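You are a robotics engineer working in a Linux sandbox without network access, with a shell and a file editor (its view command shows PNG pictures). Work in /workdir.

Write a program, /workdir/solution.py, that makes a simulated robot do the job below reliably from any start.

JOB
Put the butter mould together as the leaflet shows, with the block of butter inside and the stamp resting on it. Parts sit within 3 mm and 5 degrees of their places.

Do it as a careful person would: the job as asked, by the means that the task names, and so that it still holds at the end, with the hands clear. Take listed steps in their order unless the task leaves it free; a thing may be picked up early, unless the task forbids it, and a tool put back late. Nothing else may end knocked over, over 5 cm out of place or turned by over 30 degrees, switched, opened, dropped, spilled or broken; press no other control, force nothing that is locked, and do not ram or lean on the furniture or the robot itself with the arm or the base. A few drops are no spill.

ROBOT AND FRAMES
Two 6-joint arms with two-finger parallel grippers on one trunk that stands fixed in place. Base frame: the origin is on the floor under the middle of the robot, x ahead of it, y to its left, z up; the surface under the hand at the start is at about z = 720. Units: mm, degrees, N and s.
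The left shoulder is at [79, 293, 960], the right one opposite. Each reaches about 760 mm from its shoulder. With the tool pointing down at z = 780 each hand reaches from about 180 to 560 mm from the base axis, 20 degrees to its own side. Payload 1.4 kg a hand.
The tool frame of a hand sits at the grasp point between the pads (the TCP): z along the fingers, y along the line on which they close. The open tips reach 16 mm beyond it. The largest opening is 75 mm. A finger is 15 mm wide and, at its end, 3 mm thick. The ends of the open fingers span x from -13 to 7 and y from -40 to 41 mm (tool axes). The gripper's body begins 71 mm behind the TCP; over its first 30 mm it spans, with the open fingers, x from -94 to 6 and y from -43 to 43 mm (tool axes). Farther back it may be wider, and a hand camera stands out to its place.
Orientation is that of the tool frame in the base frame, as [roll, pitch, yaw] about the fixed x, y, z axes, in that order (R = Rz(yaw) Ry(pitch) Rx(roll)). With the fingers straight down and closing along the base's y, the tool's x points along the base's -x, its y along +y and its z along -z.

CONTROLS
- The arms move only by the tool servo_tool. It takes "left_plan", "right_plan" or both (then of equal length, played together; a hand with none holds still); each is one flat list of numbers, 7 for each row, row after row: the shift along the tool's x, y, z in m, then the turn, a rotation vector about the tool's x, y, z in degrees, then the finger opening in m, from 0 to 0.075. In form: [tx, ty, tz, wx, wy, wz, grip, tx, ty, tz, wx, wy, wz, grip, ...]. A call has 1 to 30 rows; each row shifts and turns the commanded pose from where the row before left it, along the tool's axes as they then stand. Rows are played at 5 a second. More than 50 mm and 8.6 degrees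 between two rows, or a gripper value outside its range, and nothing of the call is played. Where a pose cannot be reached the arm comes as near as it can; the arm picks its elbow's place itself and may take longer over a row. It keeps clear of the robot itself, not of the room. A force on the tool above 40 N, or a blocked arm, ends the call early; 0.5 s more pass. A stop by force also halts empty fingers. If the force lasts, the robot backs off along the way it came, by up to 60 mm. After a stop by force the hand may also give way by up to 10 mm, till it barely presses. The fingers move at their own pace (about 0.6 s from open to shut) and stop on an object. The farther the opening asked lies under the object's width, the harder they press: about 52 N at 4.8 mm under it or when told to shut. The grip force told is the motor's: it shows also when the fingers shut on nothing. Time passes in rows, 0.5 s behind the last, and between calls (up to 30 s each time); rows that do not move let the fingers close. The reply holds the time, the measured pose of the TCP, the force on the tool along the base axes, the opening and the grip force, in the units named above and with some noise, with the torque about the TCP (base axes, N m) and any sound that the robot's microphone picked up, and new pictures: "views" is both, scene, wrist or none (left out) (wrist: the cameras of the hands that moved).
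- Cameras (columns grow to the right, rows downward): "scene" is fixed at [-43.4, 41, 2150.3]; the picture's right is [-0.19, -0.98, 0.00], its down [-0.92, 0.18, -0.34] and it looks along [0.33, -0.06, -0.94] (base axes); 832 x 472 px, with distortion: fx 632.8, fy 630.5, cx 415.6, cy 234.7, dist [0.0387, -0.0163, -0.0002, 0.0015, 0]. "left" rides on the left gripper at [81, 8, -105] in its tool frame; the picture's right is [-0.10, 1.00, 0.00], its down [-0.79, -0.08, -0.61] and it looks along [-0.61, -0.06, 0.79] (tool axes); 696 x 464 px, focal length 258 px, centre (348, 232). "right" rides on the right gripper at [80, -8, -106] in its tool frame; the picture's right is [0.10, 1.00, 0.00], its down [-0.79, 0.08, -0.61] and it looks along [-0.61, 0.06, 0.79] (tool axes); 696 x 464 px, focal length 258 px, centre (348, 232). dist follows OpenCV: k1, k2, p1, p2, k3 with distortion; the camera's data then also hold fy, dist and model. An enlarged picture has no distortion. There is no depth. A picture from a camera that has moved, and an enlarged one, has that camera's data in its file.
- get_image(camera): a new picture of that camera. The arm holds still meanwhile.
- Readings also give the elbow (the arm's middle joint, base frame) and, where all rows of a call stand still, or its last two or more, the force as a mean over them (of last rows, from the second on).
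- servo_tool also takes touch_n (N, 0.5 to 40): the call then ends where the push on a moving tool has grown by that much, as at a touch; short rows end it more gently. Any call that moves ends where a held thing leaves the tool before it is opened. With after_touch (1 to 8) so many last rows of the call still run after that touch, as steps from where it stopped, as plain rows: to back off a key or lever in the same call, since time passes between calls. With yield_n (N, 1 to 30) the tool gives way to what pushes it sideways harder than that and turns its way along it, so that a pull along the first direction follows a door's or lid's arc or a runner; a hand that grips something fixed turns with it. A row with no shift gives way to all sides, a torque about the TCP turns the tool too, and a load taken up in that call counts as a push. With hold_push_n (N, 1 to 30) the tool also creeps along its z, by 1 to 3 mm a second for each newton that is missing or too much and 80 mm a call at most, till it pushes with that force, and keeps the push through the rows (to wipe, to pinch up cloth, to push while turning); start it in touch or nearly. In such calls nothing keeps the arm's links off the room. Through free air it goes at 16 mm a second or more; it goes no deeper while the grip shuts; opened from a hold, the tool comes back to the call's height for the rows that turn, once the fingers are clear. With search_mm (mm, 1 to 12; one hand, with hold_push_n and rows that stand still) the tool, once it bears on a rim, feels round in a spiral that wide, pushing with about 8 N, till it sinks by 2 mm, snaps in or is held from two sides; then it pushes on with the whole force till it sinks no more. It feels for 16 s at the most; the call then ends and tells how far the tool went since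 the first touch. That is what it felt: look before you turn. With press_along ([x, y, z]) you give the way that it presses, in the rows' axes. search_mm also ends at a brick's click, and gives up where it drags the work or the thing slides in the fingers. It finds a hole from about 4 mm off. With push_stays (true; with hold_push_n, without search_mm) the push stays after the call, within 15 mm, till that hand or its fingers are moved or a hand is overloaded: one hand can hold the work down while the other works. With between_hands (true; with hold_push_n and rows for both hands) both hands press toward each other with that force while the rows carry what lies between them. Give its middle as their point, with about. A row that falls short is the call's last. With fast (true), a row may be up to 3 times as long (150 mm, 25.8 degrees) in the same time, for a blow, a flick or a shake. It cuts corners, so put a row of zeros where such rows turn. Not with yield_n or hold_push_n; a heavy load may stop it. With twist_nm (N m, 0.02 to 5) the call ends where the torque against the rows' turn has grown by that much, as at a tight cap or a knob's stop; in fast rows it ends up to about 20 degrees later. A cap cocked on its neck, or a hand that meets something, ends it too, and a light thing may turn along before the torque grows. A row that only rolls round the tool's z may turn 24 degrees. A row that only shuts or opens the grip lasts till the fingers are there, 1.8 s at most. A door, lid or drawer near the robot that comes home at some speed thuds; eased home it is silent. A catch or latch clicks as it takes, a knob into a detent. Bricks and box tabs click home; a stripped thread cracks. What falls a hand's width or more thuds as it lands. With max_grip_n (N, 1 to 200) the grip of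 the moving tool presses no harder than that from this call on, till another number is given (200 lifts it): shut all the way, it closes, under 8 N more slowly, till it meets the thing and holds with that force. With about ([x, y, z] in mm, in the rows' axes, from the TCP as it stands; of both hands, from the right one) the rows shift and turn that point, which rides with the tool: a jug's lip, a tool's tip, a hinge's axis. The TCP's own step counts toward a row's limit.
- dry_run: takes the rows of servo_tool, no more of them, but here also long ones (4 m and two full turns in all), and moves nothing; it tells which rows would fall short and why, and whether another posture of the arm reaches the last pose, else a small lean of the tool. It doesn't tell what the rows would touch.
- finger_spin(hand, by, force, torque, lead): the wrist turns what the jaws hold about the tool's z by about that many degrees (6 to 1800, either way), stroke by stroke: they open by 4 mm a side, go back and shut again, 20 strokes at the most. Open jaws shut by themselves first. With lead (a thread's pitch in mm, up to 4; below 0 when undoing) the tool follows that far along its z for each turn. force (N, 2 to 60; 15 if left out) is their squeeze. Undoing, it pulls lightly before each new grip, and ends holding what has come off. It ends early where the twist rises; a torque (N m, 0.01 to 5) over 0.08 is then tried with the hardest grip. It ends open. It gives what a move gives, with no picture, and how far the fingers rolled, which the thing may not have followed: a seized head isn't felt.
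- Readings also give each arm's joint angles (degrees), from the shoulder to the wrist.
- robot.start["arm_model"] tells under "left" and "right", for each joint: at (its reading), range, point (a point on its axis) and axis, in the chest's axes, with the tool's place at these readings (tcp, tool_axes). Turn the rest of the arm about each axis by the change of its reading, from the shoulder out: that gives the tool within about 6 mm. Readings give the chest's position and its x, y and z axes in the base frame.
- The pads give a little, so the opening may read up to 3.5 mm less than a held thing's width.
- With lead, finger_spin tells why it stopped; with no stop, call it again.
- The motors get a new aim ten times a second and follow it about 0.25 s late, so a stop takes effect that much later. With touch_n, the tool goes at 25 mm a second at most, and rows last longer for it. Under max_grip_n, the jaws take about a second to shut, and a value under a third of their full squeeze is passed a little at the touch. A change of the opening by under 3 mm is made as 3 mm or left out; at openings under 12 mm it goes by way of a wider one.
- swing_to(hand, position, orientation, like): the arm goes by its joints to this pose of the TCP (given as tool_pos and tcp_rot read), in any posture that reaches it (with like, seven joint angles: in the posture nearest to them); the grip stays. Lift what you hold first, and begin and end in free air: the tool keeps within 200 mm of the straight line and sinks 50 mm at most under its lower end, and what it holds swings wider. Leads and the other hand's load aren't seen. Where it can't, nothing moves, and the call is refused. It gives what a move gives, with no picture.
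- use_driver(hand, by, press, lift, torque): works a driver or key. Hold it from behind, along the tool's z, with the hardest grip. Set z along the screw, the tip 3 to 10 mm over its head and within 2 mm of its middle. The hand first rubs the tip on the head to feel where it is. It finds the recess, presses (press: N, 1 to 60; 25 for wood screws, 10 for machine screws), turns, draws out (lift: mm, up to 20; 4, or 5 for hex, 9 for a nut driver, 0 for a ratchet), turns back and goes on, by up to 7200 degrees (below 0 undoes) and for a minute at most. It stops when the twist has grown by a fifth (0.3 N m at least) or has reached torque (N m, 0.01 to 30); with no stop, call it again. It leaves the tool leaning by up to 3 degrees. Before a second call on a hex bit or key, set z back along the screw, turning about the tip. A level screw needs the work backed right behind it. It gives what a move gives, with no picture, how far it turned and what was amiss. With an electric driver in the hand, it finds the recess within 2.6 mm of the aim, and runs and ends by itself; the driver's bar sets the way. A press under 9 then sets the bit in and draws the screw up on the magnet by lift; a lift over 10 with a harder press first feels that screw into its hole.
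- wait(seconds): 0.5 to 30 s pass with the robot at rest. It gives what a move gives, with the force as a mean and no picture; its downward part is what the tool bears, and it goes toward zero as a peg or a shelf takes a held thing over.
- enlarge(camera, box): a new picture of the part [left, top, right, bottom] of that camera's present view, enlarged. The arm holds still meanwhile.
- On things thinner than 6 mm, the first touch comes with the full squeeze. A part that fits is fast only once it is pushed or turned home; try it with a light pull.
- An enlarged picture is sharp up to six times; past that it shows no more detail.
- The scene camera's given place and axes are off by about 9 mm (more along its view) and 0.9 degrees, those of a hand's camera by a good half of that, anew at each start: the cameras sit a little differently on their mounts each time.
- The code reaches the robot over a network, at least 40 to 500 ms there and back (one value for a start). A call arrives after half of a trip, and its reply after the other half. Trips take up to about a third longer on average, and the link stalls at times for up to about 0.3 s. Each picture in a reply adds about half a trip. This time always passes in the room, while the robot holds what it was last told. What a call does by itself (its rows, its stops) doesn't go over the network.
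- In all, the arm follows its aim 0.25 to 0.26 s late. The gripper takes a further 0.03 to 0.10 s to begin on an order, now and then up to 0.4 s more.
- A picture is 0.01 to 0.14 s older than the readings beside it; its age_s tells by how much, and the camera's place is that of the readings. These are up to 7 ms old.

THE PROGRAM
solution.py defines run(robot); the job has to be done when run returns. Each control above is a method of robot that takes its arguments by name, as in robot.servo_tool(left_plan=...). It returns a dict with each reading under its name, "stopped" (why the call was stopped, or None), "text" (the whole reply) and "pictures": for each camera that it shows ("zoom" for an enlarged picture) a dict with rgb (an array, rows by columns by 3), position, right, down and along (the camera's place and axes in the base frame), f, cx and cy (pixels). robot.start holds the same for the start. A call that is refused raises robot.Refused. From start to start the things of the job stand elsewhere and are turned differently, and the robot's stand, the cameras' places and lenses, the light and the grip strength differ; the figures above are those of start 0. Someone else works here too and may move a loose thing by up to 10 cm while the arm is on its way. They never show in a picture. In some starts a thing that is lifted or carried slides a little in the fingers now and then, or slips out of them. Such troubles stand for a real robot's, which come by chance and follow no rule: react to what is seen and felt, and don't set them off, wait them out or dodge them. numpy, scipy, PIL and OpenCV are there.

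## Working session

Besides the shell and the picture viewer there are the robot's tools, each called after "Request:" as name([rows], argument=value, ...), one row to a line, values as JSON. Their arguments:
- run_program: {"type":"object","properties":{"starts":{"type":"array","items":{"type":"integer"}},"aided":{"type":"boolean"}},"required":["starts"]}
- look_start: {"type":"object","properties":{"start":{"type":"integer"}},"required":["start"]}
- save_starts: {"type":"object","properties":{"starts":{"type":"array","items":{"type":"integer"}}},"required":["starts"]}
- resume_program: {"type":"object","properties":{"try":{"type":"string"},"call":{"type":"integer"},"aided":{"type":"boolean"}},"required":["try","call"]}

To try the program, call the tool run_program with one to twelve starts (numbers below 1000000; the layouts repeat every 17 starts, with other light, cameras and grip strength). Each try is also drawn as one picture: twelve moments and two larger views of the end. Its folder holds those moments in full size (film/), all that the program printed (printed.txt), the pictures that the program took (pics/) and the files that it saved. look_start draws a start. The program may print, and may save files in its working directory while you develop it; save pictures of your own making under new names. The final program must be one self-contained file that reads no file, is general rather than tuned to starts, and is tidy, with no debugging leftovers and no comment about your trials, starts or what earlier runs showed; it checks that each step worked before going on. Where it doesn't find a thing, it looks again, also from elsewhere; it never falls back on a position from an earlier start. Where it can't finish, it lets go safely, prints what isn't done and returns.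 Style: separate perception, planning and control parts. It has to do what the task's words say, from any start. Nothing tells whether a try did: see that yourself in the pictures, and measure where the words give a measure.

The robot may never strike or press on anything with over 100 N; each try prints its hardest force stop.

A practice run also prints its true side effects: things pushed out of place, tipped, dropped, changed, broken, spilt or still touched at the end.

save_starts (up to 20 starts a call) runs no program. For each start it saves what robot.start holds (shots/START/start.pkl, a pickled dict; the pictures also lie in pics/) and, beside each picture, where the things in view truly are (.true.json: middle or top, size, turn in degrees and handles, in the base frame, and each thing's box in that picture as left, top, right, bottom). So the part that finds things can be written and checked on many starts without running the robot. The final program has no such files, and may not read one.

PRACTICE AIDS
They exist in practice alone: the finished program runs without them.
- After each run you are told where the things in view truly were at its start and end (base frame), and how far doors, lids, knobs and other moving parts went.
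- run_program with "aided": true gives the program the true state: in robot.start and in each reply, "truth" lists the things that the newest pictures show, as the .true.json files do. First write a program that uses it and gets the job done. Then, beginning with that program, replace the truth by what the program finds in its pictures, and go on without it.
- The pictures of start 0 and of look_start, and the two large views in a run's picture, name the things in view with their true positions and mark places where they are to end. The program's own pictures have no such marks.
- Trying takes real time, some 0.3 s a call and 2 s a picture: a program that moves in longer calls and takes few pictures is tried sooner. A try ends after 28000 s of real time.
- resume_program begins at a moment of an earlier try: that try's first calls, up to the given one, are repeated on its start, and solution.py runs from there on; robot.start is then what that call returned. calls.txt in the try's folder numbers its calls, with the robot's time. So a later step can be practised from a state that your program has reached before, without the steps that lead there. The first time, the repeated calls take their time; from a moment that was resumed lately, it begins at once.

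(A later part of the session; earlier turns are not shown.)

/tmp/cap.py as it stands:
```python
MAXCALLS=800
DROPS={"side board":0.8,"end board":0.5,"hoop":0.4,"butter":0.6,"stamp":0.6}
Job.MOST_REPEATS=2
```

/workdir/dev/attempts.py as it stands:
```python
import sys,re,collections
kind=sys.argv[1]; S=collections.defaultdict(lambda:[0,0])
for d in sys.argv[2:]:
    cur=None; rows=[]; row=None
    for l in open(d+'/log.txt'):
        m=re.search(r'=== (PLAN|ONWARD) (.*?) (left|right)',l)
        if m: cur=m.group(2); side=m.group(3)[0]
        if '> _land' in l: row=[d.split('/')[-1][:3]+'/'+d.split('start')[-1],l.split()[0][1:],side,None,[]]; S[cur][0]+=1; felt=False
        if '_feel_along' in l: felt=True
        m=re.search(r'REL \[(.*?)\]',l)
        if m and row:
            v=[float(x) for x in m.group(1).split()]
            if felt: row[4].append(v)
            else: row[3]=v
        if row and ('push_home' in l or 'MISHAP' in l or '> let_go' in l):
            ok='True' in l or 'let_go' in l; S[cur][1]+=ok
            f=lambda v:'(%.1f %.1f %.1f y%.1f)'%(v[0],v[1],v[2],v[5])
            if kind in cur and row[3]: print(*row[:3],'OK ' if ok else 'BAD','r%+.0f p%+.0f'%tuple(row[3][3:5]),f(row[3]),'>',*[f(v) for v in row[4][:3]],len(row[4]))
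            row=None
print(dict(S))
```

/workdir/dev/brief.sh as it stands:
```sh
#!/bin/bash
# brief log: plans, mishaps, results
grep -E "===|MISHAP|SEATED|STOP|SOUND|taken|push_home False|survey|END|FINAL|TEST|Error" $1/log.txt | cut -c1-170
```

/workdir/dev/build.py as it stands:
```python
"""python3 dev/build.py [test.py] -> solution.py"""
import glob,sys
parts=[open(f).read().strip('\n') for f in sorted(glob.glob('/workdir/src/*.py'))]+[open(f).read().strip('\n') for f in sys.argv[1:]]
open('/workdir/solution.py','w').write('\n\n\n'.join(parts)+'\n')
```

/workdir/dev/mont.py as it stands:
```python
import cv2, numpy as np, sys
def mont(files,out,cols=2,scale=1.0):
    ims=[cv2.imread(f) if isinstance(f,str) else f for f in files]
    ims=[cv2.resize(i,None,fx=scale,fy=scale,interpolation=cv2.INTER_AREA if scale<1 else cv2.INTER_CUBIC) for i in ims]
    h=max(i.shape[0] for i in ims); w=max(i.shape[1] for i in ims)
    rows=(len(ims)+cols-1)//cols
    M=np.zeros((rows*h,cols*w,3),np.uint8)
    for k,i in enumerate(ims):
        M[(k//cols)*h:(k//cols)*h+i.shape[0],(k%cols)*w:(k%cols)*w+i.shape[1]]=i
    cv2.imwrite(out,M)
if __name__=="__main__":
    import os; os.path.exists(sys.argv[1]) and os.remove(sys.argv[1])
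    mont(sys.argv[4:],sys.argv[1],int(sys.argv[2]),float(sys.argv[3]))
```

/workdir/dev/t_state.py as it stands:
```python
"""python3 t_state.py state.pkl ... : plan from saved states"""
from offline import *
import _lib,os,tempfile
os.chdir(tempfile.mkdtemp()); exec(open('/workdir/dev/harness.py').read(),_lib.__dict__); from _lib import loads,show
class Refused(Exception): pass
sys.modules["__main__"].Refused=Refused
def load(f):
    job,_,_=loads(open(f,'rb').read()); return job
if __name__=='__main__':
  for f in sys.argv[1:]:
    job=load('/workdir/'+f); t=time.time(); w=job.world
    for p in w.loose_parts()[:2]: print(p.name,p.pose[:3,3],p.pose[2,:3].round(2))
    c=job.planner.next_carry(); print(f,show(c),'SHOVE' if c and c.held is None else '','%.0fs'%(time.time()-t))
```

```bash
cd /workdir && sh dev/brief.sh runs/038_start48 | tail -40; ls runs/038_start48/state_* | tail -5;  sh dev/brief.sh runs/038_start52 | tail -30; ls runs/038_start52/state_* | tail -5
```

```text
[19 9s]  survey 21 lost []
[19 9s] === PLAN base right cost 17.2 [-64.    0.   30.4   0.  -10.    0. ] TABLE [493.  -98.6] [90.  14.6] z
[37 74s]  taken, width 53.8 N 60.4 in hand [ 2.2  0.   0.   0.  -0.5  0. ]
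[42 85s] === PLAN side board left cost 4.2 [ 1.6  0.  61.5  0.  40.   0. ] SEAT [ 0.  33.5]
[55 110s]  taken, width 11.3 N 60.3 in hand [ 0.4  0.7 -1.   0.7  0.1 -0.1]
[55 110s] TEST DROP at row 16 of 48
[57 116s] SOUND [('heard', 'thud')]
[58 118s] MISHAP the side board left the fingers in travel
[66 124s]  survey 60 lost []
[66 124s] === PLAN side board right cost 4.8 [ 42.7  -0.   55.4  90.   -0.  155.9] SEAT [ -0.  -33.5]
[93 202s]  taken, width 11.5 N 59.5 in hand [-0.3  0.4  3.7  0.4 -0.1 -0.1]
[121 248s]  SEATED side board
[121 248s] === PLAN NO WAY
[121 248s] MISHAP no hand has a way to make the next step in _advance
[129 260s]  survey 105 lost []
[129 260s] === PLAN NO WAY
[129 260s] MISHAP no hand has a way to make the next step in _advance
[135 260s]  survey 135 lost []
[135 260s] === PLAN NO WAY
[135 260s] MISHAP no hand has a way to make the next step in _advance
[135 260s] FINAL S[ -0.6 -33.1 767. ]180 S[ 294.8 -104.1  726. ]160 E[126.1 176.5 758. ]215 E[175.5 210.6 758. ]215 H[-180.3 -177.7  728. ]113 Bu[ -3.9 121.9 743. ]-1 St[
[135 260s] END real 471 s cpu 88 s
runs/038_start48/state_000.pkl
runs/038_start48/state_042.pkl
runs/038_start48/state_058.pkl
runs/038_start48/state_121.pkl
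runs/038_start48/state_129.pkl
[19 7s]  survey 21 lost []
[19 7s] === PLAN side board left cost 0.1 [ -4.    0.   60.4   0.  -10.    0. ] SEAT [ -0.  -33.5]
[22 25s] MISHAP the side board lies otherwise than thought in take
[23 28s] === PLAN side board left cost 0.1 [  4.   -0.   60.4  15.7  -0.  179.3] SEAT [ 0.  33.5]
[35 43s]  taken, width 11.5 N 50.9 in hand [-1.5  0.2  3.4  0.2  0.3  0.2]
[57 78s]  SEATED side board
[57 78s] === PLAN side board left cost 2.5 [-1.9 -0.7 61.4  6.  10.   0.5] SEAT [ -0.  -33.5]
[69 96s]  taken, width 11.5 N 51.0 in hand [-1.5  0.7 -1.4  0.6 -0.1  0. ]
[69 96s] TEST DROP at row 3 of 18
[72 101s] MISHAP the side board left the fingers in travel
[82 109s]  survey 59 lost []
[82 109s] === PLAN NO WAY
[82 109s] MISHAP no hand has a way to make the next step in _advance
[88 109s]  survey 77 lost ['side board']
[95 135s]  survey 95 lost []
[95 135s] === PLAN NO WAY
[95 135s] MISHAP no hand has a way to make the next step in _advance
[102 151s]  survey 113 lost []
[102 151s] === PLAN NO WAY
[102 151s] MISHAP no hand has a way to make the next step in _advance
[102 151s] FINAL S[-208.6  242.2  745. ]-27 S[ -0.7 -33.  767. ]180 E[-203.    62.7  758. ]-19 E[-260.    82.7  758. ]-19 H[300.6 327.7 728. ]-14 Bu[141.8 202.9 753. ]256
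[102 151s] END real 294 s cpu 62 s
runs/038_start52/state_022.pkl
runs/038_start52/state_057.pkl
runs/038_start52/state_072.pkl
runs/038_start52/state_082.pkl
runs/038_start52/state_095.pkl
```

```bash
cd /workdir && printf 'MAXCALLS=700\n' > /tmp/cap.py; python3 dev/build.py dev/harness.py /tmp/cap.py
```

```text
(no output)
```

Request:
run_program(starts=[103,104,105,106,107,108,109,110,111,113,114,115])

```text
start 103: the program ran to its end; ended at 653 s after 347 calls; force stops 0; side effects: none; picture: runs/039_start103/film.png
truly, at the start (base frame, mm): butter mould base middle [340.0, 32.0, 731.0], turned -87.0 degrees; grooved side board middle [612.0, 238.0, 763.0], turned -113.0 degrees; dark end board middle [392.0, 238.0, 758.0], turned -106.0 degrees; grooved side board middle [539.0, 269.0, 763.0], turned -113.0 degrees; dark end board middle [409.0, 296.0, 758.0], turned -106.0 degrees; mould hoop middle [683.0, -251.0, 728.0], turned -101.0 degrees; block of cold butter middle [550.0, -99.0, 753.0], turned 169.0 degrees; butter stamp middle [563.0, -417.0, 749.0], turned -105.0 degrees; short board rack middle [400.0, 267.0, 732.0], turned -16.0 degrees; long board rack middle [576.0, 254.0, 732.0], turned -113.0 degrees; butter slab middle [505.0, -96.0, 725.0], turned -104.0 degrees
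truly, at the end (base frame, mm): butter mould base middle [340.0, 33.0, 731.0], turned -87.0 degrees; grooved side board middle [373.0, 35.0, 767.0], turned -87.0 degrees; dark end board middle [342.0, -19.0, 772.0], turned -87.0 degrees; grooved side board middle [306.0, 31.0, 767.0], turned 93.0 degrees; dark end board middle [336.0, 86.0, 772.0], turned -87.0 degrees; mould hoop middle [339.0, 33.0, 794.0], turned -87.0 degrees; block of cold butter middle [340.0, 34.0, 765.0], turned -87.0 degrees; butter stamp middle [338.0, 34.0, 817.0], turned -87.0 degrees; short board rack middle [400.0, 265.0, 732.0], turned -17.0 degrees; long board rack middle [578.0, 253.0, 732.0], turned -114.0 degrees
Trouble: the side board lies otherwise than thought
Trouble: the stamp left the fingers
The mould is put together.

start 104: the program ran to its end; ended at 980 s after 470 calls; force stops 0; side effects: none; picture: runs/039_start104/film.png
truly, at the start (base frame, mm): butter mould base middle [629.0, -29.0, 731.0], turned -108.0 degrees; grooved side board middle [780.0, 175.0, 763.0], turned -167.0 degrees; dark end board middle [510.0, 117.0, 758.0], turned -97.0 degrees; grooved side board middle [762.0, 253.0, 763.0], turned -167.0 degrees; dark end board middle [517.0, 177.0, 758.0], turned -97.0 degrees; mould hoop middle [400.0, -368.0, 728.0], turned 131.0 degrees; block of cold butter middle [364.0, -94.0, 751.0], turned -41.0 degrees; butter stamp middle [207.0, -198.0, 749.0], turned -137.0 degrees; butter slab middle [328.0, -35.0, 725.0], turned -122.0 degrees; short board rack middle [513.0, 147.0, 732.0], turned -7.0 degrees; long board rack middle [771.0, 214.0, 732.0], turned -167.0 degrees
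truly, at the end (base frame, mm): butter mould base middle [628.0, -29.0, 731.0], turned -108.0 degrees; grooved side board middle [660.0, -40.0, 767.0], turned -108.0 degrees; dark end board middle [612.0, -79.0, 772.0], turned -108.0 degrees; grooved side board middle [596.0, -19.0, 767.0], turned 72.0 degrees; dark end board middle [645.0, 20.0, 772.0], turned -108.0 degrees; mould hoop middle [628.0, -30.0, 794.0], turned 72.0 degrees; block of cold butter middle [628.0, -30.0, 765.0], turned 71.0 degrees; butter stamp middle [628.0, -29.0, 817.0], turned -108.0 degrees; whey pail middle [494.0, -639.0, 790.0], turned -131.0 degrees; short board rack middle [514.0, 148.0, 732.0], turned -7.0 degrees
The mould is put together.

start 105: the program ran to its end; ended at 533 s after 321 calls; force stops 0; side effects: none; picture: runs/039_start105/film.png
truly, at the start (base frame, mm): butter mould base middle [487.0, 50.0, 731.0], turned 173.0 degrees; grooved side board middle [614.0, 312.0, 763.0], turned -104.0 degrees; dark end board middle [384.0, 261.0, 758.0], turned -100.0 degrees; grooved side board middle [537.0, 331.0, 763.0], turned -104.0 degrees; dark end board middle [395.0, 320.0, 758.0], turned -100.0 degrees; mould hoop middle [621.0, -243.0, 728.0], turned 79.0 degrees; block of cold butter middle [367.0, -486.0, 743.0], turned -145.0 degrees; butter stamp middle [561.0, -468.0, 749.0], turned 97.0 degrees; short board rack middle [390.0, 291.0, 732.0], turned -10.0 degrees; butter slab middle [376.0, -220.0, 725.0], turned -88.0 degrees; long board rack middle [575.0, 321.0, 732.0], turned -104.0 degrees
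truly, at the end (base frame, mm): butter mould base middle [490.0, 51.0, 731.0], turned 173.0 degrees; grooved side board middle [485.0, 17.0, 767.0], turned 173.0 degrees; dark end board middle [437.0, 56.0, 772.0], turned 173.0 degrees; grooved side board middle [494.0, 84.0, 767.0], turned -7.0 degrees; dark end board middle [541.0, 44.0, 772.0], turned 173.0 degrees; mould hoop middle [489.0, 50.0, 794.0], turned 173.0 degrees; block of cold butter middle [489.0, 51.0, 765.0], turned 173.0 degrees; butter stamp middle [488.0, 50.0, 817.0], turned 173.0 degrees; short board rack middle [390.0, 293.0, 732.0], turned -10.0 degrees; butter slab middle [376.0, -220.0, 725.0], turned -88.0 degrees; long board rack middle [579.0, 321.0, 732.0], turned -103.0 degrees
The mould is put together.

start 106: the program ran to its end; ended at 701 s after 412 calls; force stops 0; side effects: none; picture: runs/039_start106/film.png
truly, at the start (base frame, mm): butter mould base middle [485.0, 19.0, 731.0], turned 172.0 degrees; grooved side board middle [609.0, 262.0, 763.0], turned -100.0 degrees; dark end board middle [397.0, 165.0, 758.0], turned -58.0 degrees; grooved side board middle [530.0, 275.0, 763.0], turned -100.0 degrees; dark end board middle [366.0, 216.0, 758.0], turned -58.0 degrees; mould hoop middle [553.0, -147.0, 728.0], turned -2.0 degrees; block of cold butter middle [488.0, -282.0, 743.0], turned 58.0 degrees; butter stamp middle [404.0, -434.0, 749.0], turned -43.0 degrees; short board rack middle [382.0, 190.0, 732.0], turned 32.0 degrees; long board rack middle [569.0, 269.0, 732.0], turned -100.0 degrees; butter slab middle [397.0, -194.0, 725.0], turned -89.0 degrees
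truly, at the end (base frame, mm): butter mould base middle [485.0, 20.0, 731.0], turned 172.0 degrees; grooved side board middle [479.0, -14.0, 767.0], turned 172.0 degrees; dark end board middle [536.0, 12.0, 772.0], turned -9.0 degrees; grooved side board middle [489.0, 52.0, 767.0], turned -8.0 degrees; dark end board middle [432.0, 27.0, 772.0], turned 171.0 degrees; mould hoop middle [485.0, 19.0, 794.0], turned -8.0 degrees; block of cold butter middle [484.0, 20.0, 765.0], turned -7.0 degrees; butter stamp middle [484.0, 21.0, 817.0], turned -8.0 degrees; butter slab middle [397.0, -194.0, 725.0], turned -89.0 degrees; short board rack middle [382.0, 189.0, 732.0], turned 32.0 degrees; long board rack middle [570.0, 269.0, 732.0], turned -99.0 degrees
Trouble: the butter left the fingers
The mould is put together.

start 107: the program ran to its end; ended at 558 s after 342 calls; force stops 0; side effects: none; picture: runs/039_start107/film.png
truly, at the start (base frame, mm): butter mould base middle [434.0, 125.0, 731.0], turned -170.0 degrees; grooved side board middle [540.0, 369.0, 763.0], turned -62.0 degrees; dark end board middle [358.0, 270.0, 758.0], turned -90.0 degrees; grooved side board middle [470.0, 331.0, 763.0], turned -62.0 degrees; dark end board middle [358.0, 330.0, 758.0], turned -90.0 degrees; mould hoop middle [562.0, -239.0, 728.0], turned 94.0 degrees; block of cold butter middle [492.0, -31.0, 743.0], turned -79.0 degrees; butter stamp middle [400.0, -344.0, 749.0], turned 103.0 degrees; short board rack middle [358.0, 300.0, 732.0], turned 0.0 degrees; long board rack middle [505.0, 350.0, 732.0], turned -62.0 degrees; butter slab middle [381.0, -191.0, 725.0], turned -85.0 degrees
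truly, at the end (base frame, mm): butter mould base middle [434.0, 125.0, 731.0], turned -169.0 degrees; grooved side board middle [439.0, 92.0, 767.0], turned -169.0 degrees; dark end board middle [382.0, 115.0, 772.0], turned -169.0 degrees; grooved side board middle [427.0, 158.0, 767.0], turned 11.0 degrees; dark end board middle [484.0, 134.0, 772.0], turned -169.0 degrees; mould hoop middle [433.0, 125.0, 794.0], turned -169.0 degrees; block of cold butter middle [434.0, 125.0, 765.0], turned 10.0 degrees; butter stamp middle [432.0, 125.0, 817.0], turned -169.0 degrees; short board rack middle [358.0, 300.0, 732.0], turned 0.0 degrees; long board rack middle [505.0, 350.0, 732.0], turned -62.0 degrees; butter slab middle [381.0, -191.0, 725.0], turned -85.0 degrees
Trouble: the side board lies otherwise than thought
The mould is put together.

start 108: the program ran to its end; ended at 735 s after 406 calls; force stops 0; side effects: none; picture: runs/039_start108/film.png
truly, at the start (base frame, mm): butter mould base middle [443.0, 58.0, 731.0], turned 149.0 degrees; grooved side board middle [688.0, 313.0, 763.0], turned -77.0 degrees; dark end board middle [321.0, 254.0, 758.0], turned -93.0 degrees; grooved side board middle [610.0, 295.0, 763.0], turned -77.0 degrees; dark end board middle [325.0, 314.0, 758.0], turned -93.0 degrees; mould hoop middle [344.0, -379.0, 728.0], turned -69.0 degrees; block of cold butter middle [590.0, -128.0, 743.0], turned 140.0 degrees; butter stamp middle [550.0, -258.0, 749.0], turned 62.0 degrees; short board rack middle [323.0, 284.0, 732.0], turned -3.0 degrees; butter slab middle [349.0, -198.0, 725.0], turned -93.0 degrees; long board rack middle [649.0, 304.0, 732.0], turned -77.0 degrees
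truly, at the end (base frame, mm): butter mould base middle [440.0, 60.0, 731.0], turned 150.0 degrees; grooved side board middle [423.0, 31.0, 767.0], turned 150.0 degrees; dark end board middle [485.0, 33.0, 772.0], turned -31.0 degrees; grooved side board middle [457.0, 89.0, 767.0], turned -30.0 degrees; dark end board middle [395.0, 86.0, 772.0], turned -31.0 degrees; mould hoop middle [440.0, 60.0, 794.0], turned -30.0 degrees; block of cold butter middle [441.0, 62.0, 765.0], turned 149.0 degrees; butter stamp middle [442.0, 60.0, 817.0], turned -31.0 degrees; short board rack middle [324.0, 285.0, 732.0], turned -4.0 degrees; butter slab middle [349.0, -198.0, 725.0], turned -93.0 degrees; long board rack middle [644.0, 303.0, 732.0], turned -76.0 degrees
Trouble: the side board lies otherwise than thought
The mould is put together.

start 109: the program ran to its end; ended at 826 s after 417 calls; force stops 0; side effects: none; picture: runs/039_start109/film.png
truly, at the start (base frame, mm): butter mould base middle [468.0, 63.0, 731.0], turned -171.0 degrees; grooved side board middle [651.0, 295.0, 763.0], turned -89.0 degrees; dark end board middle [477.0, 329.0, 758.0], turned -79.0 degrees; grooved side board middle [571.0, 294.0, 763.0], turned -89.0 degrees; dark end board middle [466.0, 388.0, 758.0], turned -79.0 degrees; mould hoop middle [585.0, -289.0, 728.0], turned 155.0 degrees; block of cold butter middle [531.0, -152.0, 743.0], turned -11.0 degrees; butter stamp middle [366.0, -318.0, 749.0], turned -63.0 degrees; short board rack middle [471.0, 358.0, 732.0], turned 11.0 degrees; butter slab middle [381.0, -160.0, 725.0], turned -89.0 degrees; long board rack middle [611.0, 294.0, 732.0], turned -89.0 degrees
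truly, at the end (base frame, mm): butter mould base middle [449.0, 25.0, 731.0], turned -174.0 degrees; grooved side board middle [452.0, -9.0, 767.0], turned -174.0 degrees; dark end board middle [396.0, 18.0, 772.0], turned -174.0 degrees; grooved side board middle [445.0, 58.0, 767.0], turned 6.0 degrees; dark end board middle [500.0, 30.0, 772.0], turned -174.0 degrees; mould hoop middle [448.0, 24.0, 794.0], turned -174.0 degrees; block of cold butter middle [450.0, 23.0, 765.0], turned 6.0 degrees; butter stamp middle [448.0, 25.0, 817.0], turned 6.0 degrees; short board rack middle [471.0, 358.0, 732.0], turned 11.0 degrees; butter slab middle [381.0, -160.0, 725.0], turned -89.0 degrees; long board rack middle [611.0, 296.0, 732.0], turned -91.0 degrees
The mould is put together.

start 110: the program ran to its end; ended at 999 s after 469 calls; force stops 0; side effects: none; picture: runs/039_start110/film.png
truly, at the start (base frame, mm): butter mould base middle [520.0, -124.0, 731.0], turned -4.0 degrees; grooved side board middle [676.0, 82.0, 763.0], turned -95.0 degrees; dark end board middle [442.0, 158.0, 758.0], turned -121.0 degrees; grooved side board middle [596.0, 89.0, 763.0], turned -95.0 degrees; dark end board middle [473.0, 210.0, 758.0], turned -121.0 degrees; mould hoop middle [586.0, -418.0, 728.0], turned 45.0 degrees; block of cold butter middle [340.0, -141.0, 743.0], turned -116.0 degrees; butter stamp middle [350.0, -525.0, 749.0], turned -88.0 degrees; short board rack middle [458.0, 184.0, 732.0], turned -31.0 degrees; butter slab middle [378.0, -327.0, 725.0], turned -94.0 degrees; long board rack middle [636.0, 86.0, 732.0], turned -95.0 degrees
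truly, at the end (base frame, mm): butter mould base middle [521.0, -123.0, 731.0], turned -4.0 degrees; grooved side board middle [518.0, -156.0, 767.0], turned 176.0 degrees; dark end board middle [572.0, -127.0, 772.0], turned 176.0 degrees; grooved side board middle [522.0, -89.0, 767.0], turned -4.0 degrees; dark end board middle [468.0, -120.0, 772.0], turned 176.0 degrees; mould hoop middle [520.0, -123.0, 794.0], turned 176.0 degrees; block of cold butter middle [520.0, -122.0, 765.0], turned 176.0 degrees; butter stamp middle [519.0, -123.0, 817.0], turned -4.0 degrees; butter slab middle [378.0, -327.0, 725.0], turned -94.0 degrees; short board rack middle [458.0, 184.0, 732.0], turned -31.0 degrees
Trouble: the stamp left the fingers
The mould is put together.

start 111: the program ran to its end; ended at 623 s after 346 calls; force stops 0; side effects: none; picture: runs/039_start111/film.png
truly, at the start (base frame, mm): butter mould base middle [534.0, -118.0, 731.0], turned -110.0 degrees; grooved side board middle [551.0, 132.0, 763.0], turned -101.0 degrees; dark end board middle [332.0, 141.0, 758.0], turned -76.0 degrees; grooved side board middle [472.0, 147.0, 763.0], turned -101.0 degrees; dark end board middle [318.0, 199.0, 758.0], turned -76.0 degrees; mould hoop middle [548.0, -475.0, 728.0], turned 31.0 degrees; block of cold butter middle [298.0, -286.0, 749.0], turned -85.0 degrees; butter stamp middle [364.0, -500.0, 749.0], turned 52.0 degrees; short board rack middle [325.0, 170.0, 732.0], turned 14.0 degrees; long board rack middle [511.0, 140.0, 732.0], turned -101.0 degrees; butter slab middle [368.0, -358.0, 725.0], turned -94.0 degrees
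truly, at the end (base frame, mm): butter mould base middle [382.0, -74.0, 731.0], turned -116.0 degrees; grooved side board middle [411.0, -89.0, 767.0], turned -116.0 degrees; dark end board middle [358.0, -122.0, 772.0], turned -116.0 degrees; grooved side board middle [351.0, -60.0, 767.0], turned 64.0 degrees; dark end board middle [404.0, -28.0, 772.0], turned -116.0 degrees; mould hoop middle [382.0, -74.0, 794.0], turned 64.0 degrees; block of cold butter middle [381.0, -74.0, 765.0], turned 64.0 degrees; butter stamp middle [381.0, -74.0, 817.0], turned 64.0 degrees; butter slab middle [368.0, -358.0, 725.0], turned -94.0 degrees; short board rack middle [325.0, 172.0, 732.0], turned 12.0 degrees; long board rack middle [512.0, 140.0, 732.0], turned -101.0 degrees
Trouble: the side board lies otherwise than thought
The mould is put together.

start 113: the program ran to its end; ended at 862 s after 410 calls; force stops 0; side effects: none; picture: runs/039_start113/film.png
truly, at the start (base frame, mm): butter mould base middle [530.0, -120.0, 731.0], turned -121.0 degrees; grooved side board middle [691.0, 196.0, 763.0], turned -68.0 degrees; dark end board middle [497.0, 141.0, 758.0], turned -91.0 degrees; grooved side board middle [617.0, 165.0, 763.0], turned -68.0 degrees; dark end board middle [498.0, 201.0, 758.0], turned -91.0 degrees; mould hoop middle [605.0, -445.0, 728.0], turned -83.0 degrees; block of cold butter middle [358.0, -274.0, 743.0], turned 87.0 degrees; butter stamp middle [475.0, -516.0, 749.0], turned -91.0 degrees; butter slab middle [444.0, -338.0, 725.0], turned -92.0 degrees; short board rack middle [498.0, 171.0, 732.0], turned -1.0 degrees
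truly, at the end (base frame, mm): butter mould base middle [459.0, -86.0, 731.0], turned -111.0 degrees; grooved side board middle [427.0, -75.0, 767.0], turned 69.0 degrees; dark end board middle [477.0, -37.0, 772.0], turned -110.0 degrees; grooved side board middle [490.0, -98.0, 767.0], turned -111.0 degrees; dark end board middle [440.0, -135.0, 772.0], turned -110.0 degrees; mould hoop middle [459.0, -86.0, 794.0], turned -111.0 degrees; block of cold butter middle [458.0, -87.0, 765.0], turned 69.0 degrees; butter stamp middle [459.0, -85.0, 817.0], turned -111.0 degrees; butter slab middle [444.0, -338.0, 725.0], turned -92.0 degrees; short board rack middle [498.0, 171.0, 732.0], turned -1.0 degrees
Trouble: the side board lies otherwise than thought
The mould is put together.

start 114: the program ran to its end; ended at 598 s after 363 calls; force stops 0; side effects: none; picture: runs/039_start114/film.png
truly, at the start (base frame, mm): butter mould base middle [511.0, -216.0, 731.0], turned 89.0 degrees; grooved side board middle [538.0, 210.0, 763.0], turned -101.0 degrees; dark end board middle [317.0, 173.0, 758.0], turned -58.0 degrees; grooved side board middle [460.0, 226.0, 763.0], turned -101.0 degrees; dark end board middle [285.0, 224.0, 758.0], turned -58.0 degrees; mould hoop middle [502.0, -475.0, 728.0], turned 33.0 degrees; block of cold butter middle [261.0, -68.0, 743.0], turned -81.0 degrees; butter stamp middle [286.0, -512.0, 749.0], turned -78.0 degrees; short board rack middle [301.0, 198.0, 732.0], turned 32.0 degrees; long board rack middle [499.0, 218.0, 732.0], turned -101.0 degrees; butter slab middle [283.0, -234.0, 725.0], turned -96.0 degrees; butter mould leaflet middle [738.0, -27.0, 853.0], turned -94.0 degrees
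truly, at the end (base frame, mm): butter mould base middle [432.0, -124.0, 731.0], turned 97.0 degrees; grooved side board middle [399.0, -128.0, 767.0], turned 97.0 degrees; dark end board middle [438.0, -176.0, 772.0], turned -83.0 degrees; grooved side board middle [466.0, -120.0, 767.0], turned -83.0 degrees; dark end board middle [427.0, -73.0, 772.0], turned -83.0 degrees; mould hoop middle [432.0, -125.0, 794.0], turned 97.0 degrees; block of cold butter middle [433.0, -123.0, 765.0], turned -83.0 degrees; butter stamp middle [432.0, -124.0, 817.0], turned 97.0 degrees; butter slab middle [283.0, -234.0, 725.0], turned -96.0 degrees; short board rack middle [300.0, 201.0, 732.0], turned 33.0 degrees; long board rack middle [499.0, 218.0, 732.0], turned -102.0 degrees
Trouble: the side board lies otherwise than thought
The mould is put together.

start 115: the program ran to its end; ended at 1082 s after 551 calls; force stops 0; side effects: none; picture: runs/039_start115/film.png
truly, at the start (base frame, mm): butter mould base middle [529.0, -204.0, 731.0], turned -48.0 degrees; grooved side board middle [761.0, -21.0, 763.0], turned -162.0 degrees; dark end board middle [549.0, 64.0, 758.0], turned -148.0 degrees; grooved side board middle [736.0, 55.0, 763.0], turned -162.0 degrees; dark end board middle [600.0, 96.0, 758.0], turned -148.0 degrees; mould hoop middle [352.0, -561.0, 728.0], turned -72.0 degrees; block of cold butter middle [297.0, -120.0, 743.0], turned 67.0 degrees; butter stamp middle [392.0, -395.0, 749.0], turned -153.0 degrees; butter slab middle [271.0, -273.0, 725.0], turned -130.0 degrees; short board rack middle [575.0, 80.0, 732.0], turned -58.0 degrees
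truly, at the end (base frame, mm): butter mould base middle [462.0, -137.0, 731.0], turned -88.0 degrees; grooved side board middle [496.0, -135.0, 767.0], turned -88.0 degrees; dark end board middle [464.0, -189.0, 772.0], turned -88.0 degrees; grooved side board middle [429.0, -138.0, 767.0], turned 92.0 degrees; dark end board middle [460.0, -84.0, 772.0], turned -88.0 degrees; mould hoop middle [462.0, -137.0, 794.0], turned -88.0 degrees; block of cold butter middle [462.0, -136.0, 765.0], turned 92.0 degrees; butter stamp middle [463.0, -135.0, 817.0], turned 92.0 degrees; butter slab middle [271.0, -273.0, 725.0], turned -130.0 degrees
Trouble: the end board is not where it was
Trouble: the stamp left the fingers
The mould is put together.
```

View /workdir/runs/039_start115/film.png

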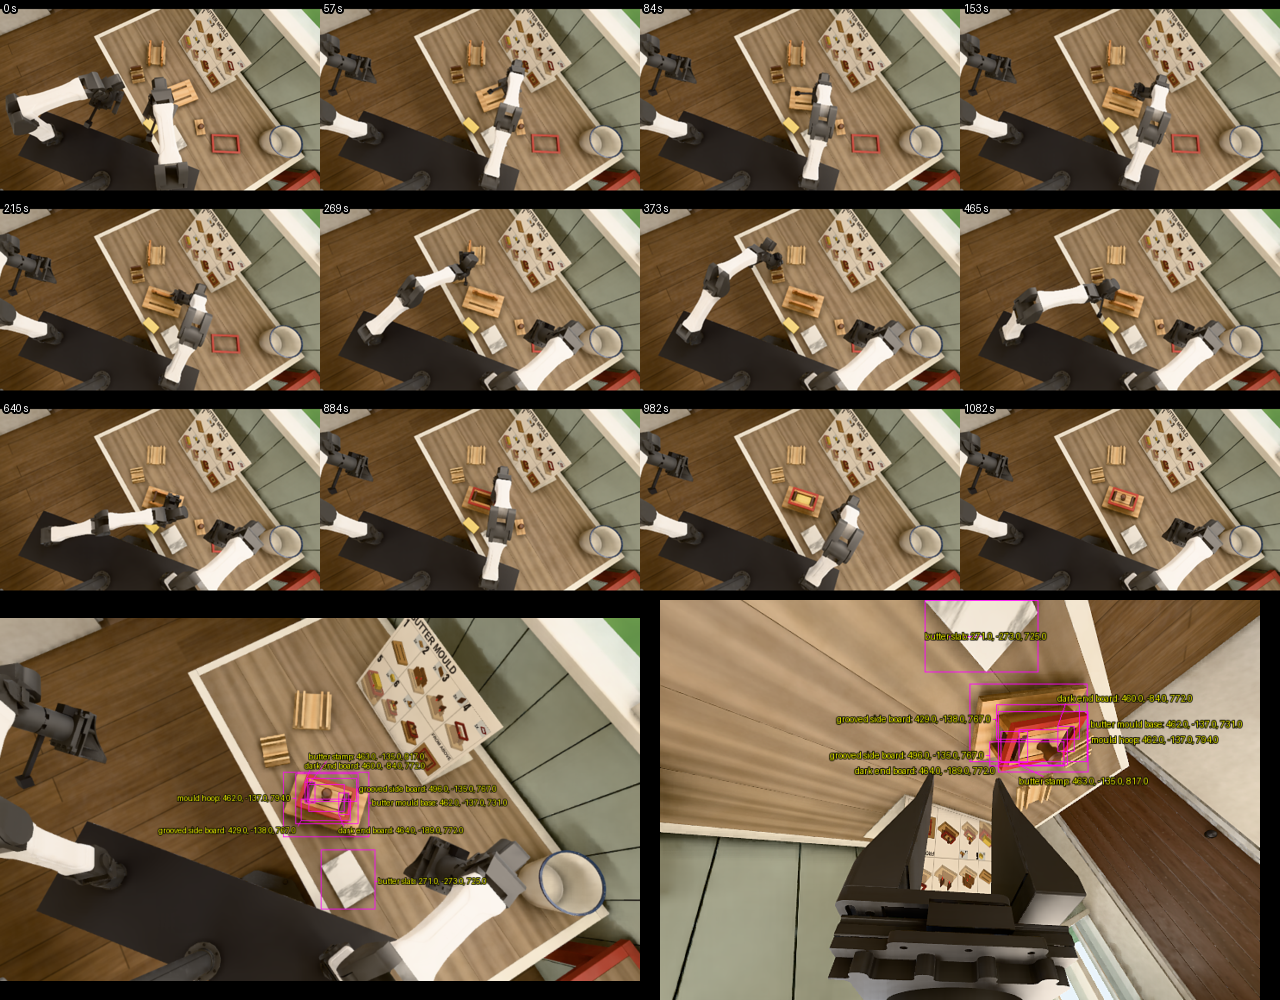

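```bash
cd /workdir; python3 dev/build.py; cp solution.py dev/fallback_039.py; python3 dev/attempts.py runs/039_* 2>&1 | tail -30; for s in 104 115; do sh dev/brief.sh runs/039_start$s; done
```

```text
{'side board': [22, 22], 'end board': [26, 22], 'hoop': [11, 11], 'butter': [11, 11], 'stamp': [11, 11]}
[18 9s]  survey 20 lost []
[18 9s] === PLAN side board left cost 3.0 [ 42.5  -0.   56.6  76.1  -0.  163.1] TABLE [389.2  98.8] [422.   98.2] z THEN side board right cost 4.1 [-74.2   0.   46.7   0.
[30 78s]  taken, width 11.3 N 50.3 in hand [ 0.8  0.3  0.2  0.3 -0.1 -0. ]
[47 111s]  taken, width 11.6 N 50.7 in hand [ 1.7 -0.   2.2  0.1 -0.3 -0.2]
[77 172s]  SEATED side board
[77 172s] === PLAN side board left cost 10.7 [ 42.7  -0.   55.4  90.   -0.  155.9] TABLE [456.5  60.4] [346.5  15.3] z
[90 220s]  taken, width 11.3 N 50.9 in hand [ 0.5  0.2  0.8  0.2 -0.4 -0. ]
[97 237s] === PLAN side board right cost 4.3 [ 26.7  -0.   55.4  90.   -0.  155.9] SEAT [ -0.  -33.5]
[112 268s]  taken, width 11.3 N 51.0 in hand [-1.2 -0.3  0.6 -0.4  0.6 -0.1]
[159 362s]  SEATED side board
[159 362s] === PLAN end board left cost 3.8 [  2.5  -0.   54.6  76.1  -0.  163.1] SEAT [52.  0.]
[172 390s]  taken, width 9.1 N 51.0 in hand [-0.2 -0.1  1.  -0.2 -0.3 -0.4]
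[214 473s]  SEATED end board
[214 473s] === PLAN end board right cost 4.0 [  2.5  -0.   54.6  76.1  -0.  163.1] SEAT [-52.   0.]
[232 513s]  taken, width 9.1 N 51.0 in hand [-1.1 -0.1 -0.3  0.   0.2  0.1]
[291 631s]  SEATED end board
[291 631s] === PLAN hoop right cost 5.7 [ 73.1 -13.6  20.7  23.5 -23.5  87.8] SEAT [0. 0.]
[303 652s]  taken, width 11.2 N 50.9 in hand [-0.2 -0.3  0.8 -0.2  0.3  0.2]
[332 711s]  SEATED hoop
[332 711s] === PLAN butter right cost 7.7 [ -6.7   0.   45.4   0.  -60.    0. ] SEAT [0. 0.]
[346 736s]  taken, width 47.6 N 5.6 in hand [ 1.3  0.1  1.9  0.1 -0.5 -0. ]
[386 800s]  SEATED butter
[386 800s] === PLAN stamp right cost 2.1 [-1.9  0.  54.4  0.  10.   0. ] TABLE [ 223.8 -220.3] [ 29.8 119. ] z
[400 842s]  taken, width 28.8 N 51.5 in hand [ 1.7 -0.1  1.1 -0.   0.3 -0.6]
[408 861s] === PLAN stamp left cost 5.8 [ -3.3   5.8  48.4 -31.3 -54.2 -54.2] SEAT [0. 0.]
[423 890s]  taken, width 28.8 N 50.7 in hand [ 1.2  0.6  1.5  0.4 -0.8  0.2]
[464 969s]  SEATED stamp
[464 969s] === PLAN None
[470 978s] END real 2307 s cpu 131 s
[21 10s]  survey 23 lost []
[21 10s] === PLAN base right cost 28.7 [-27.  -0.  31.   0.   0. 180.] TABLE [ 452.8 -116.1] [115.2  40. ] z
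[37 78s]  taken, width 53.7 N 51.7 in hand [ 1.  -0.  -2.1 -0.  -0.5  0. ]
[43 93s] === PLAN side board right cost 5.5 [ 42.7  -0.   55.4  90.   -0.  155.9] SEAT [ -0.  -33.5]
[59 146s]  taken, width 11.4 N 51.3 in hand [-1.8 -0.3  4.5 -0.3  1.1 -0. ]
[107 235s]  SEATED side board
[107 235s] === PLAN side board left cost 6.1 [  61.7   -0.    55.4  -89.2    4.  -154.5] SEAT [ 0.  33.5]
[136 300s]  taken, width 11.4 N 51.3 in hand [ 1.1 -0.1 -1.5 -0.1 -0.2  0.1]
[167 353s]  SEATED side board
[167 353s] === PLAN end board left cost 1.0 [ -5.6   0.   49.7   0.  -30.    0. ] SEAT [52.  0.]
[181 377s]  taken, width 9.0 N 50.8 in hand [ 1.4 -0.1  1.6 -0.1 -0.2  0. ]
[202 426s]  > push_home False
[252 522s]  SEATED end board
[252 522s] === PLAN end board left cost 9.5 [  1.3   0.   53.4   0.  -60.    0. ] SEAT [-52.   0.]
[268 550s]  taken, width 9.0 N 51.3 in hand [ 1.3  0.1  0.2  0.2 -0.7 -0. ]
[310 651s]  > push_home False
[355 741s] MISHAP the end board is not where it was in _feel_along
[356 747s] === ONWARD end board left cost 1.2  SEAT [-52.   0.]
[389 819s]  SEATED end board
[389 819s] === PLAN hoop right cost 3.2 [-73.1   3.   23.   -0.   -0.  -90. ] SEAT [0. 0.]
[403 848s]  taken, width 11.0 N 51.0 in hand [-0.1 -0.4  0.4  0.2 -0.1  0.2]
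[426 888s]  SEATED hoop
[426 888s] === PLAN butter right cost 0.8 [-3.  0. 51.  0.  0.  0.] SEAT [0. 0.]
[438 908s]  taken, width 47.5 N 5.1 in hand [ 2.1  0.1  0.8  0.1 -0.9 -0. ]
[479 966s]  SEATED butter
[479 966s] === PLAN stamp right cost 0.0 [-2.9 -0.8 54.   0.   0.  15. ] SEAT [0. 0.]
[491 985s]  taken, width 28.6 N 51.2 in hand [ 1.   0.6  0.4  0.2  0.3 -0.4]
[492 987s] STOP servo_tool stopped in row 4 (right hand): the held thing left the tool; the commanded pose is now the measured one []
[492 987s] MISHAP the stamp left the fingers in travel
[501 992s]  survey 194 lost []
[501 992s] === PLAN stamp right cost 0.0 [   2.9    0.8   54.    -0.    -0.  -165. ] SEAT [0. 0.]
[513 1017s]  taken, width 28.6 N 51.4 in hand [-1.2 -0.2  0.6 -0.  -0.4  0.3]
[546 1073s]  SEATED stamp
[546 1073s] === PLAN None
[551 1080s] END real 2545 s cpu 98 s
```

```bash
cd /workdir && cat dev/t_way.py dev/t_fallen.py dev/offline.py; ls runs/038_start52/ov_05* runs/038_start48/ov_10*; python3 dev/mont.py /tmp/m.png 3 0.6 runs/038_start52/ov_05[4-9].jpg runs/038_start48/ov_10[3-5].jpg
```

```text
from t_state import *
for f in sys.argv[1:]:
    job=load('/workdir/'+f); w=job.world; c=job.planner.next_carry(); print(f,show(c)); r=job.skills.router
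    tool=hover(c.thing.pose@c.taken,1); goal=r.within_reach(c.side,tool); h=w.hands[c.side]
    print(' now',h.joints,h.pose[:3,3],'gap',r.gaps(c.side,h.joints)); print(' goal',goal,tool[:3,3],tool[:3,2],'gap',r.gaps(c.side,goal))
    h.width=min(c.width+c.thing.kind.play,75)
    for k in range(3):
        t=time.time(); p=r.route(c.side,goal); print('  route',None if p is None else np.array(p),'%.1fs'%(time.time()-t))
from offline import *
rng=np.random.default_rng(int(sys.argv[1]))
def describe(c):
    if c.thing is None: return 'NO WAY'
    s='%s%s %.0f'%('' if c.thing.kind.fit else c.thing.name,c.side[0],c.cost)
    return s+(' SEAT' if c.place is None else '(%s)'%'xyz'[np.abs(c.place[2,:3]).argmax()])
for n in map(int,sys.argv[1:]):
    R,arms,w,cal=parked(n); w.survey(); w.note_ground(); P=Planner(w); Planner._base_slide=lambda s:None
    for part in w.loose_parts():
        kind=part.kind; seat=kind.fit.seats[w.open_seats(kind)[0]][0]
        if len(w.open_seats(kind))==1:
          for trial in range(2):
            rests=kind.rests[1:3] or kind.rests
            places=P._places_round(shift(450,150 if kind in STEPS[:2] else -200),(60,80,180),400)@rests[rng.integers(len(rests))]
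            pl=P._free_places(part,places)
            if not len(pl): continue
            w.put(part,None,pl[0],LYING); o=[]; t=time.time()
            if kind.reversible and part.pose[:3,2]@(-0.5,0,1)<0: w.turn_over(part,'y',180)
            for _ in range(6):
                c=P.next_carry(); o.append(describe(c))
                if c.place is None: break
                w.put(part,None,c.place,LYING)
            print(n,kind.name,pl[0][:2,3].round(),'%.0f'%heading(pl[0]),' > '.join(o),'%.0fs'%(time.time()-t),flush=True)
        w.put_in_seat(part,seat)
"""A fake robot that replays the survey pictures."""
import sys,pickle,glob,time; sys.path.insert(0,'/workdir'); sys.path.insert(0,'/workdir/dev')
import numpy as np, cv2
src='\n\n'.join(open(f).read() for f in sorted(glob.glob('/workdir/src/*.py')))
open('/workdir/dev/_lib.py','w').write(src)
from _lib import *
from layouts import LAYOUTS
np.set_printoptions(precision=1,suppress=True,linewidth=200)
class Fake:
    def __init__(s,n):
        s.d=pickle.load(open(glob.glob(f'/workdir/runs/01[23]_start{n}/survey.pkl')[0],'rb')); s.start=s.d['start']; s.zooms=0
    def get_image(s,camera): return s.d[camera]
    def enlarge(s,camera,box):
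        s.zooms+=1
        p=dict(s.d[camera]['pictures'][camera]); rgb=np.ascontiguousarray(p['rgb']); l,t,r,b=box; H,W=rgb.shape[:2]
        if np.any(p.get('dist',0)):
            K=np.array([[p['f'],0,p['cx']-.5],[0,p.get('fy',p['f']),p['cy']-.5],[0,0,1]]); rgb=cv2.undistort(rgb,K,np.array(p['dist'],float))
        k=min(W/(r-l),H/(b-t),1.5); im=cv2.resize(rgb[t:b,l:r],None,fx=k,fy=k,interpolation=cv2.INTER_CUBIC)
        p.update(rgb=im,fy=p.get('fy',p['f'])*k,f=p['f']*k,cx=(p['cx']-l)*k,cy=(p['cy']-t)*k,dist=0)
        return {'pictures':{'zoom':p}}
NAMES={'base':'butter mould base','side board':'grooved side board','end board':'dark end board','hoop':'mould hoop','butter':'block of cold butter','stamp':'butter stamp','slab':'butter slab','long rack':'long board rack','short rack':'short board rack'}
def error(thing,truth):
    c=apply(thing.pose,thing.shape.corners.mean(0)); T=[t for t in truth if t['name']==NAMES.get(thing.name)]
    if not T: return None
    t=min(T,key=lambda t:np.linalg.norm(c[:2]-t['centre'][:2])); dy=90 if thing.kind is END_BOARD else 0
    return np.linalg.norm(c[:2]-t['centre'][:2]),(heading(thing.pose)-t['yaw']-dy+90)%180-90
def overlay(world,view,things,scale=1):
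    im=np.clip(view.image,0,255).astype(np.uint8)[...,::-1].copy()
    if things:
        S=EdgeSamples(world.belief,view,things,world.occluders(view.camera))
        for u in S.pixel: cv2.circle(im,tuple(np.int32(u*16)),8,(255,255,0),-1,cv2.LINE_AA,4)
    return im
def parked(n):
    R=Fake(n); arms={s:Arm(R,s) for s in ('left','right')}; w=World(R,arms)
    cal=[w.calibrate(w.cameras[s]) for s in arms]
    for s,a in arms.items():
        mount=inverse(a.linkage.forward(a.joints))@camera_pose(R.start['pictures'][s])
        a.joints=a.linkage.inverse(camera_pose(R.d[s]['pictures'][s])@inverse(mount)); w.follow_arm(a,False)
    return R,arms,w,cal
runs/038_start48/ov_100.jpg
runs/038_start48/ov_101.jpg
runs/038_start48/ov_102.jpg
runs/038_start48/ov_103.jpg
runs/038_start48/ov_104.jpg
runs/038_start48/ov_105.jpg
runs/038_start48/ov_106.jpg
runs/038_start48/ov_107.jpg
runs/038_start48/ov_108.jpg
runs/038_start48/ov_109.jpg
runs/038_start52/ov_050.jpg
runs/038_start52/ov_051.jpg
runs/038_start52/ov_052.jpg
runs/038_start52/ov_053.jpg
runs/038_start52/ov_054.jpg
runs/038_start52/ov_055.jpg
runs/038_start52/ov_056.jpg
runs/038_start52/ov_057.jpg
runs/038_start52/ov_058.jpg
runs/038_start52/ov_059.jpg
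```

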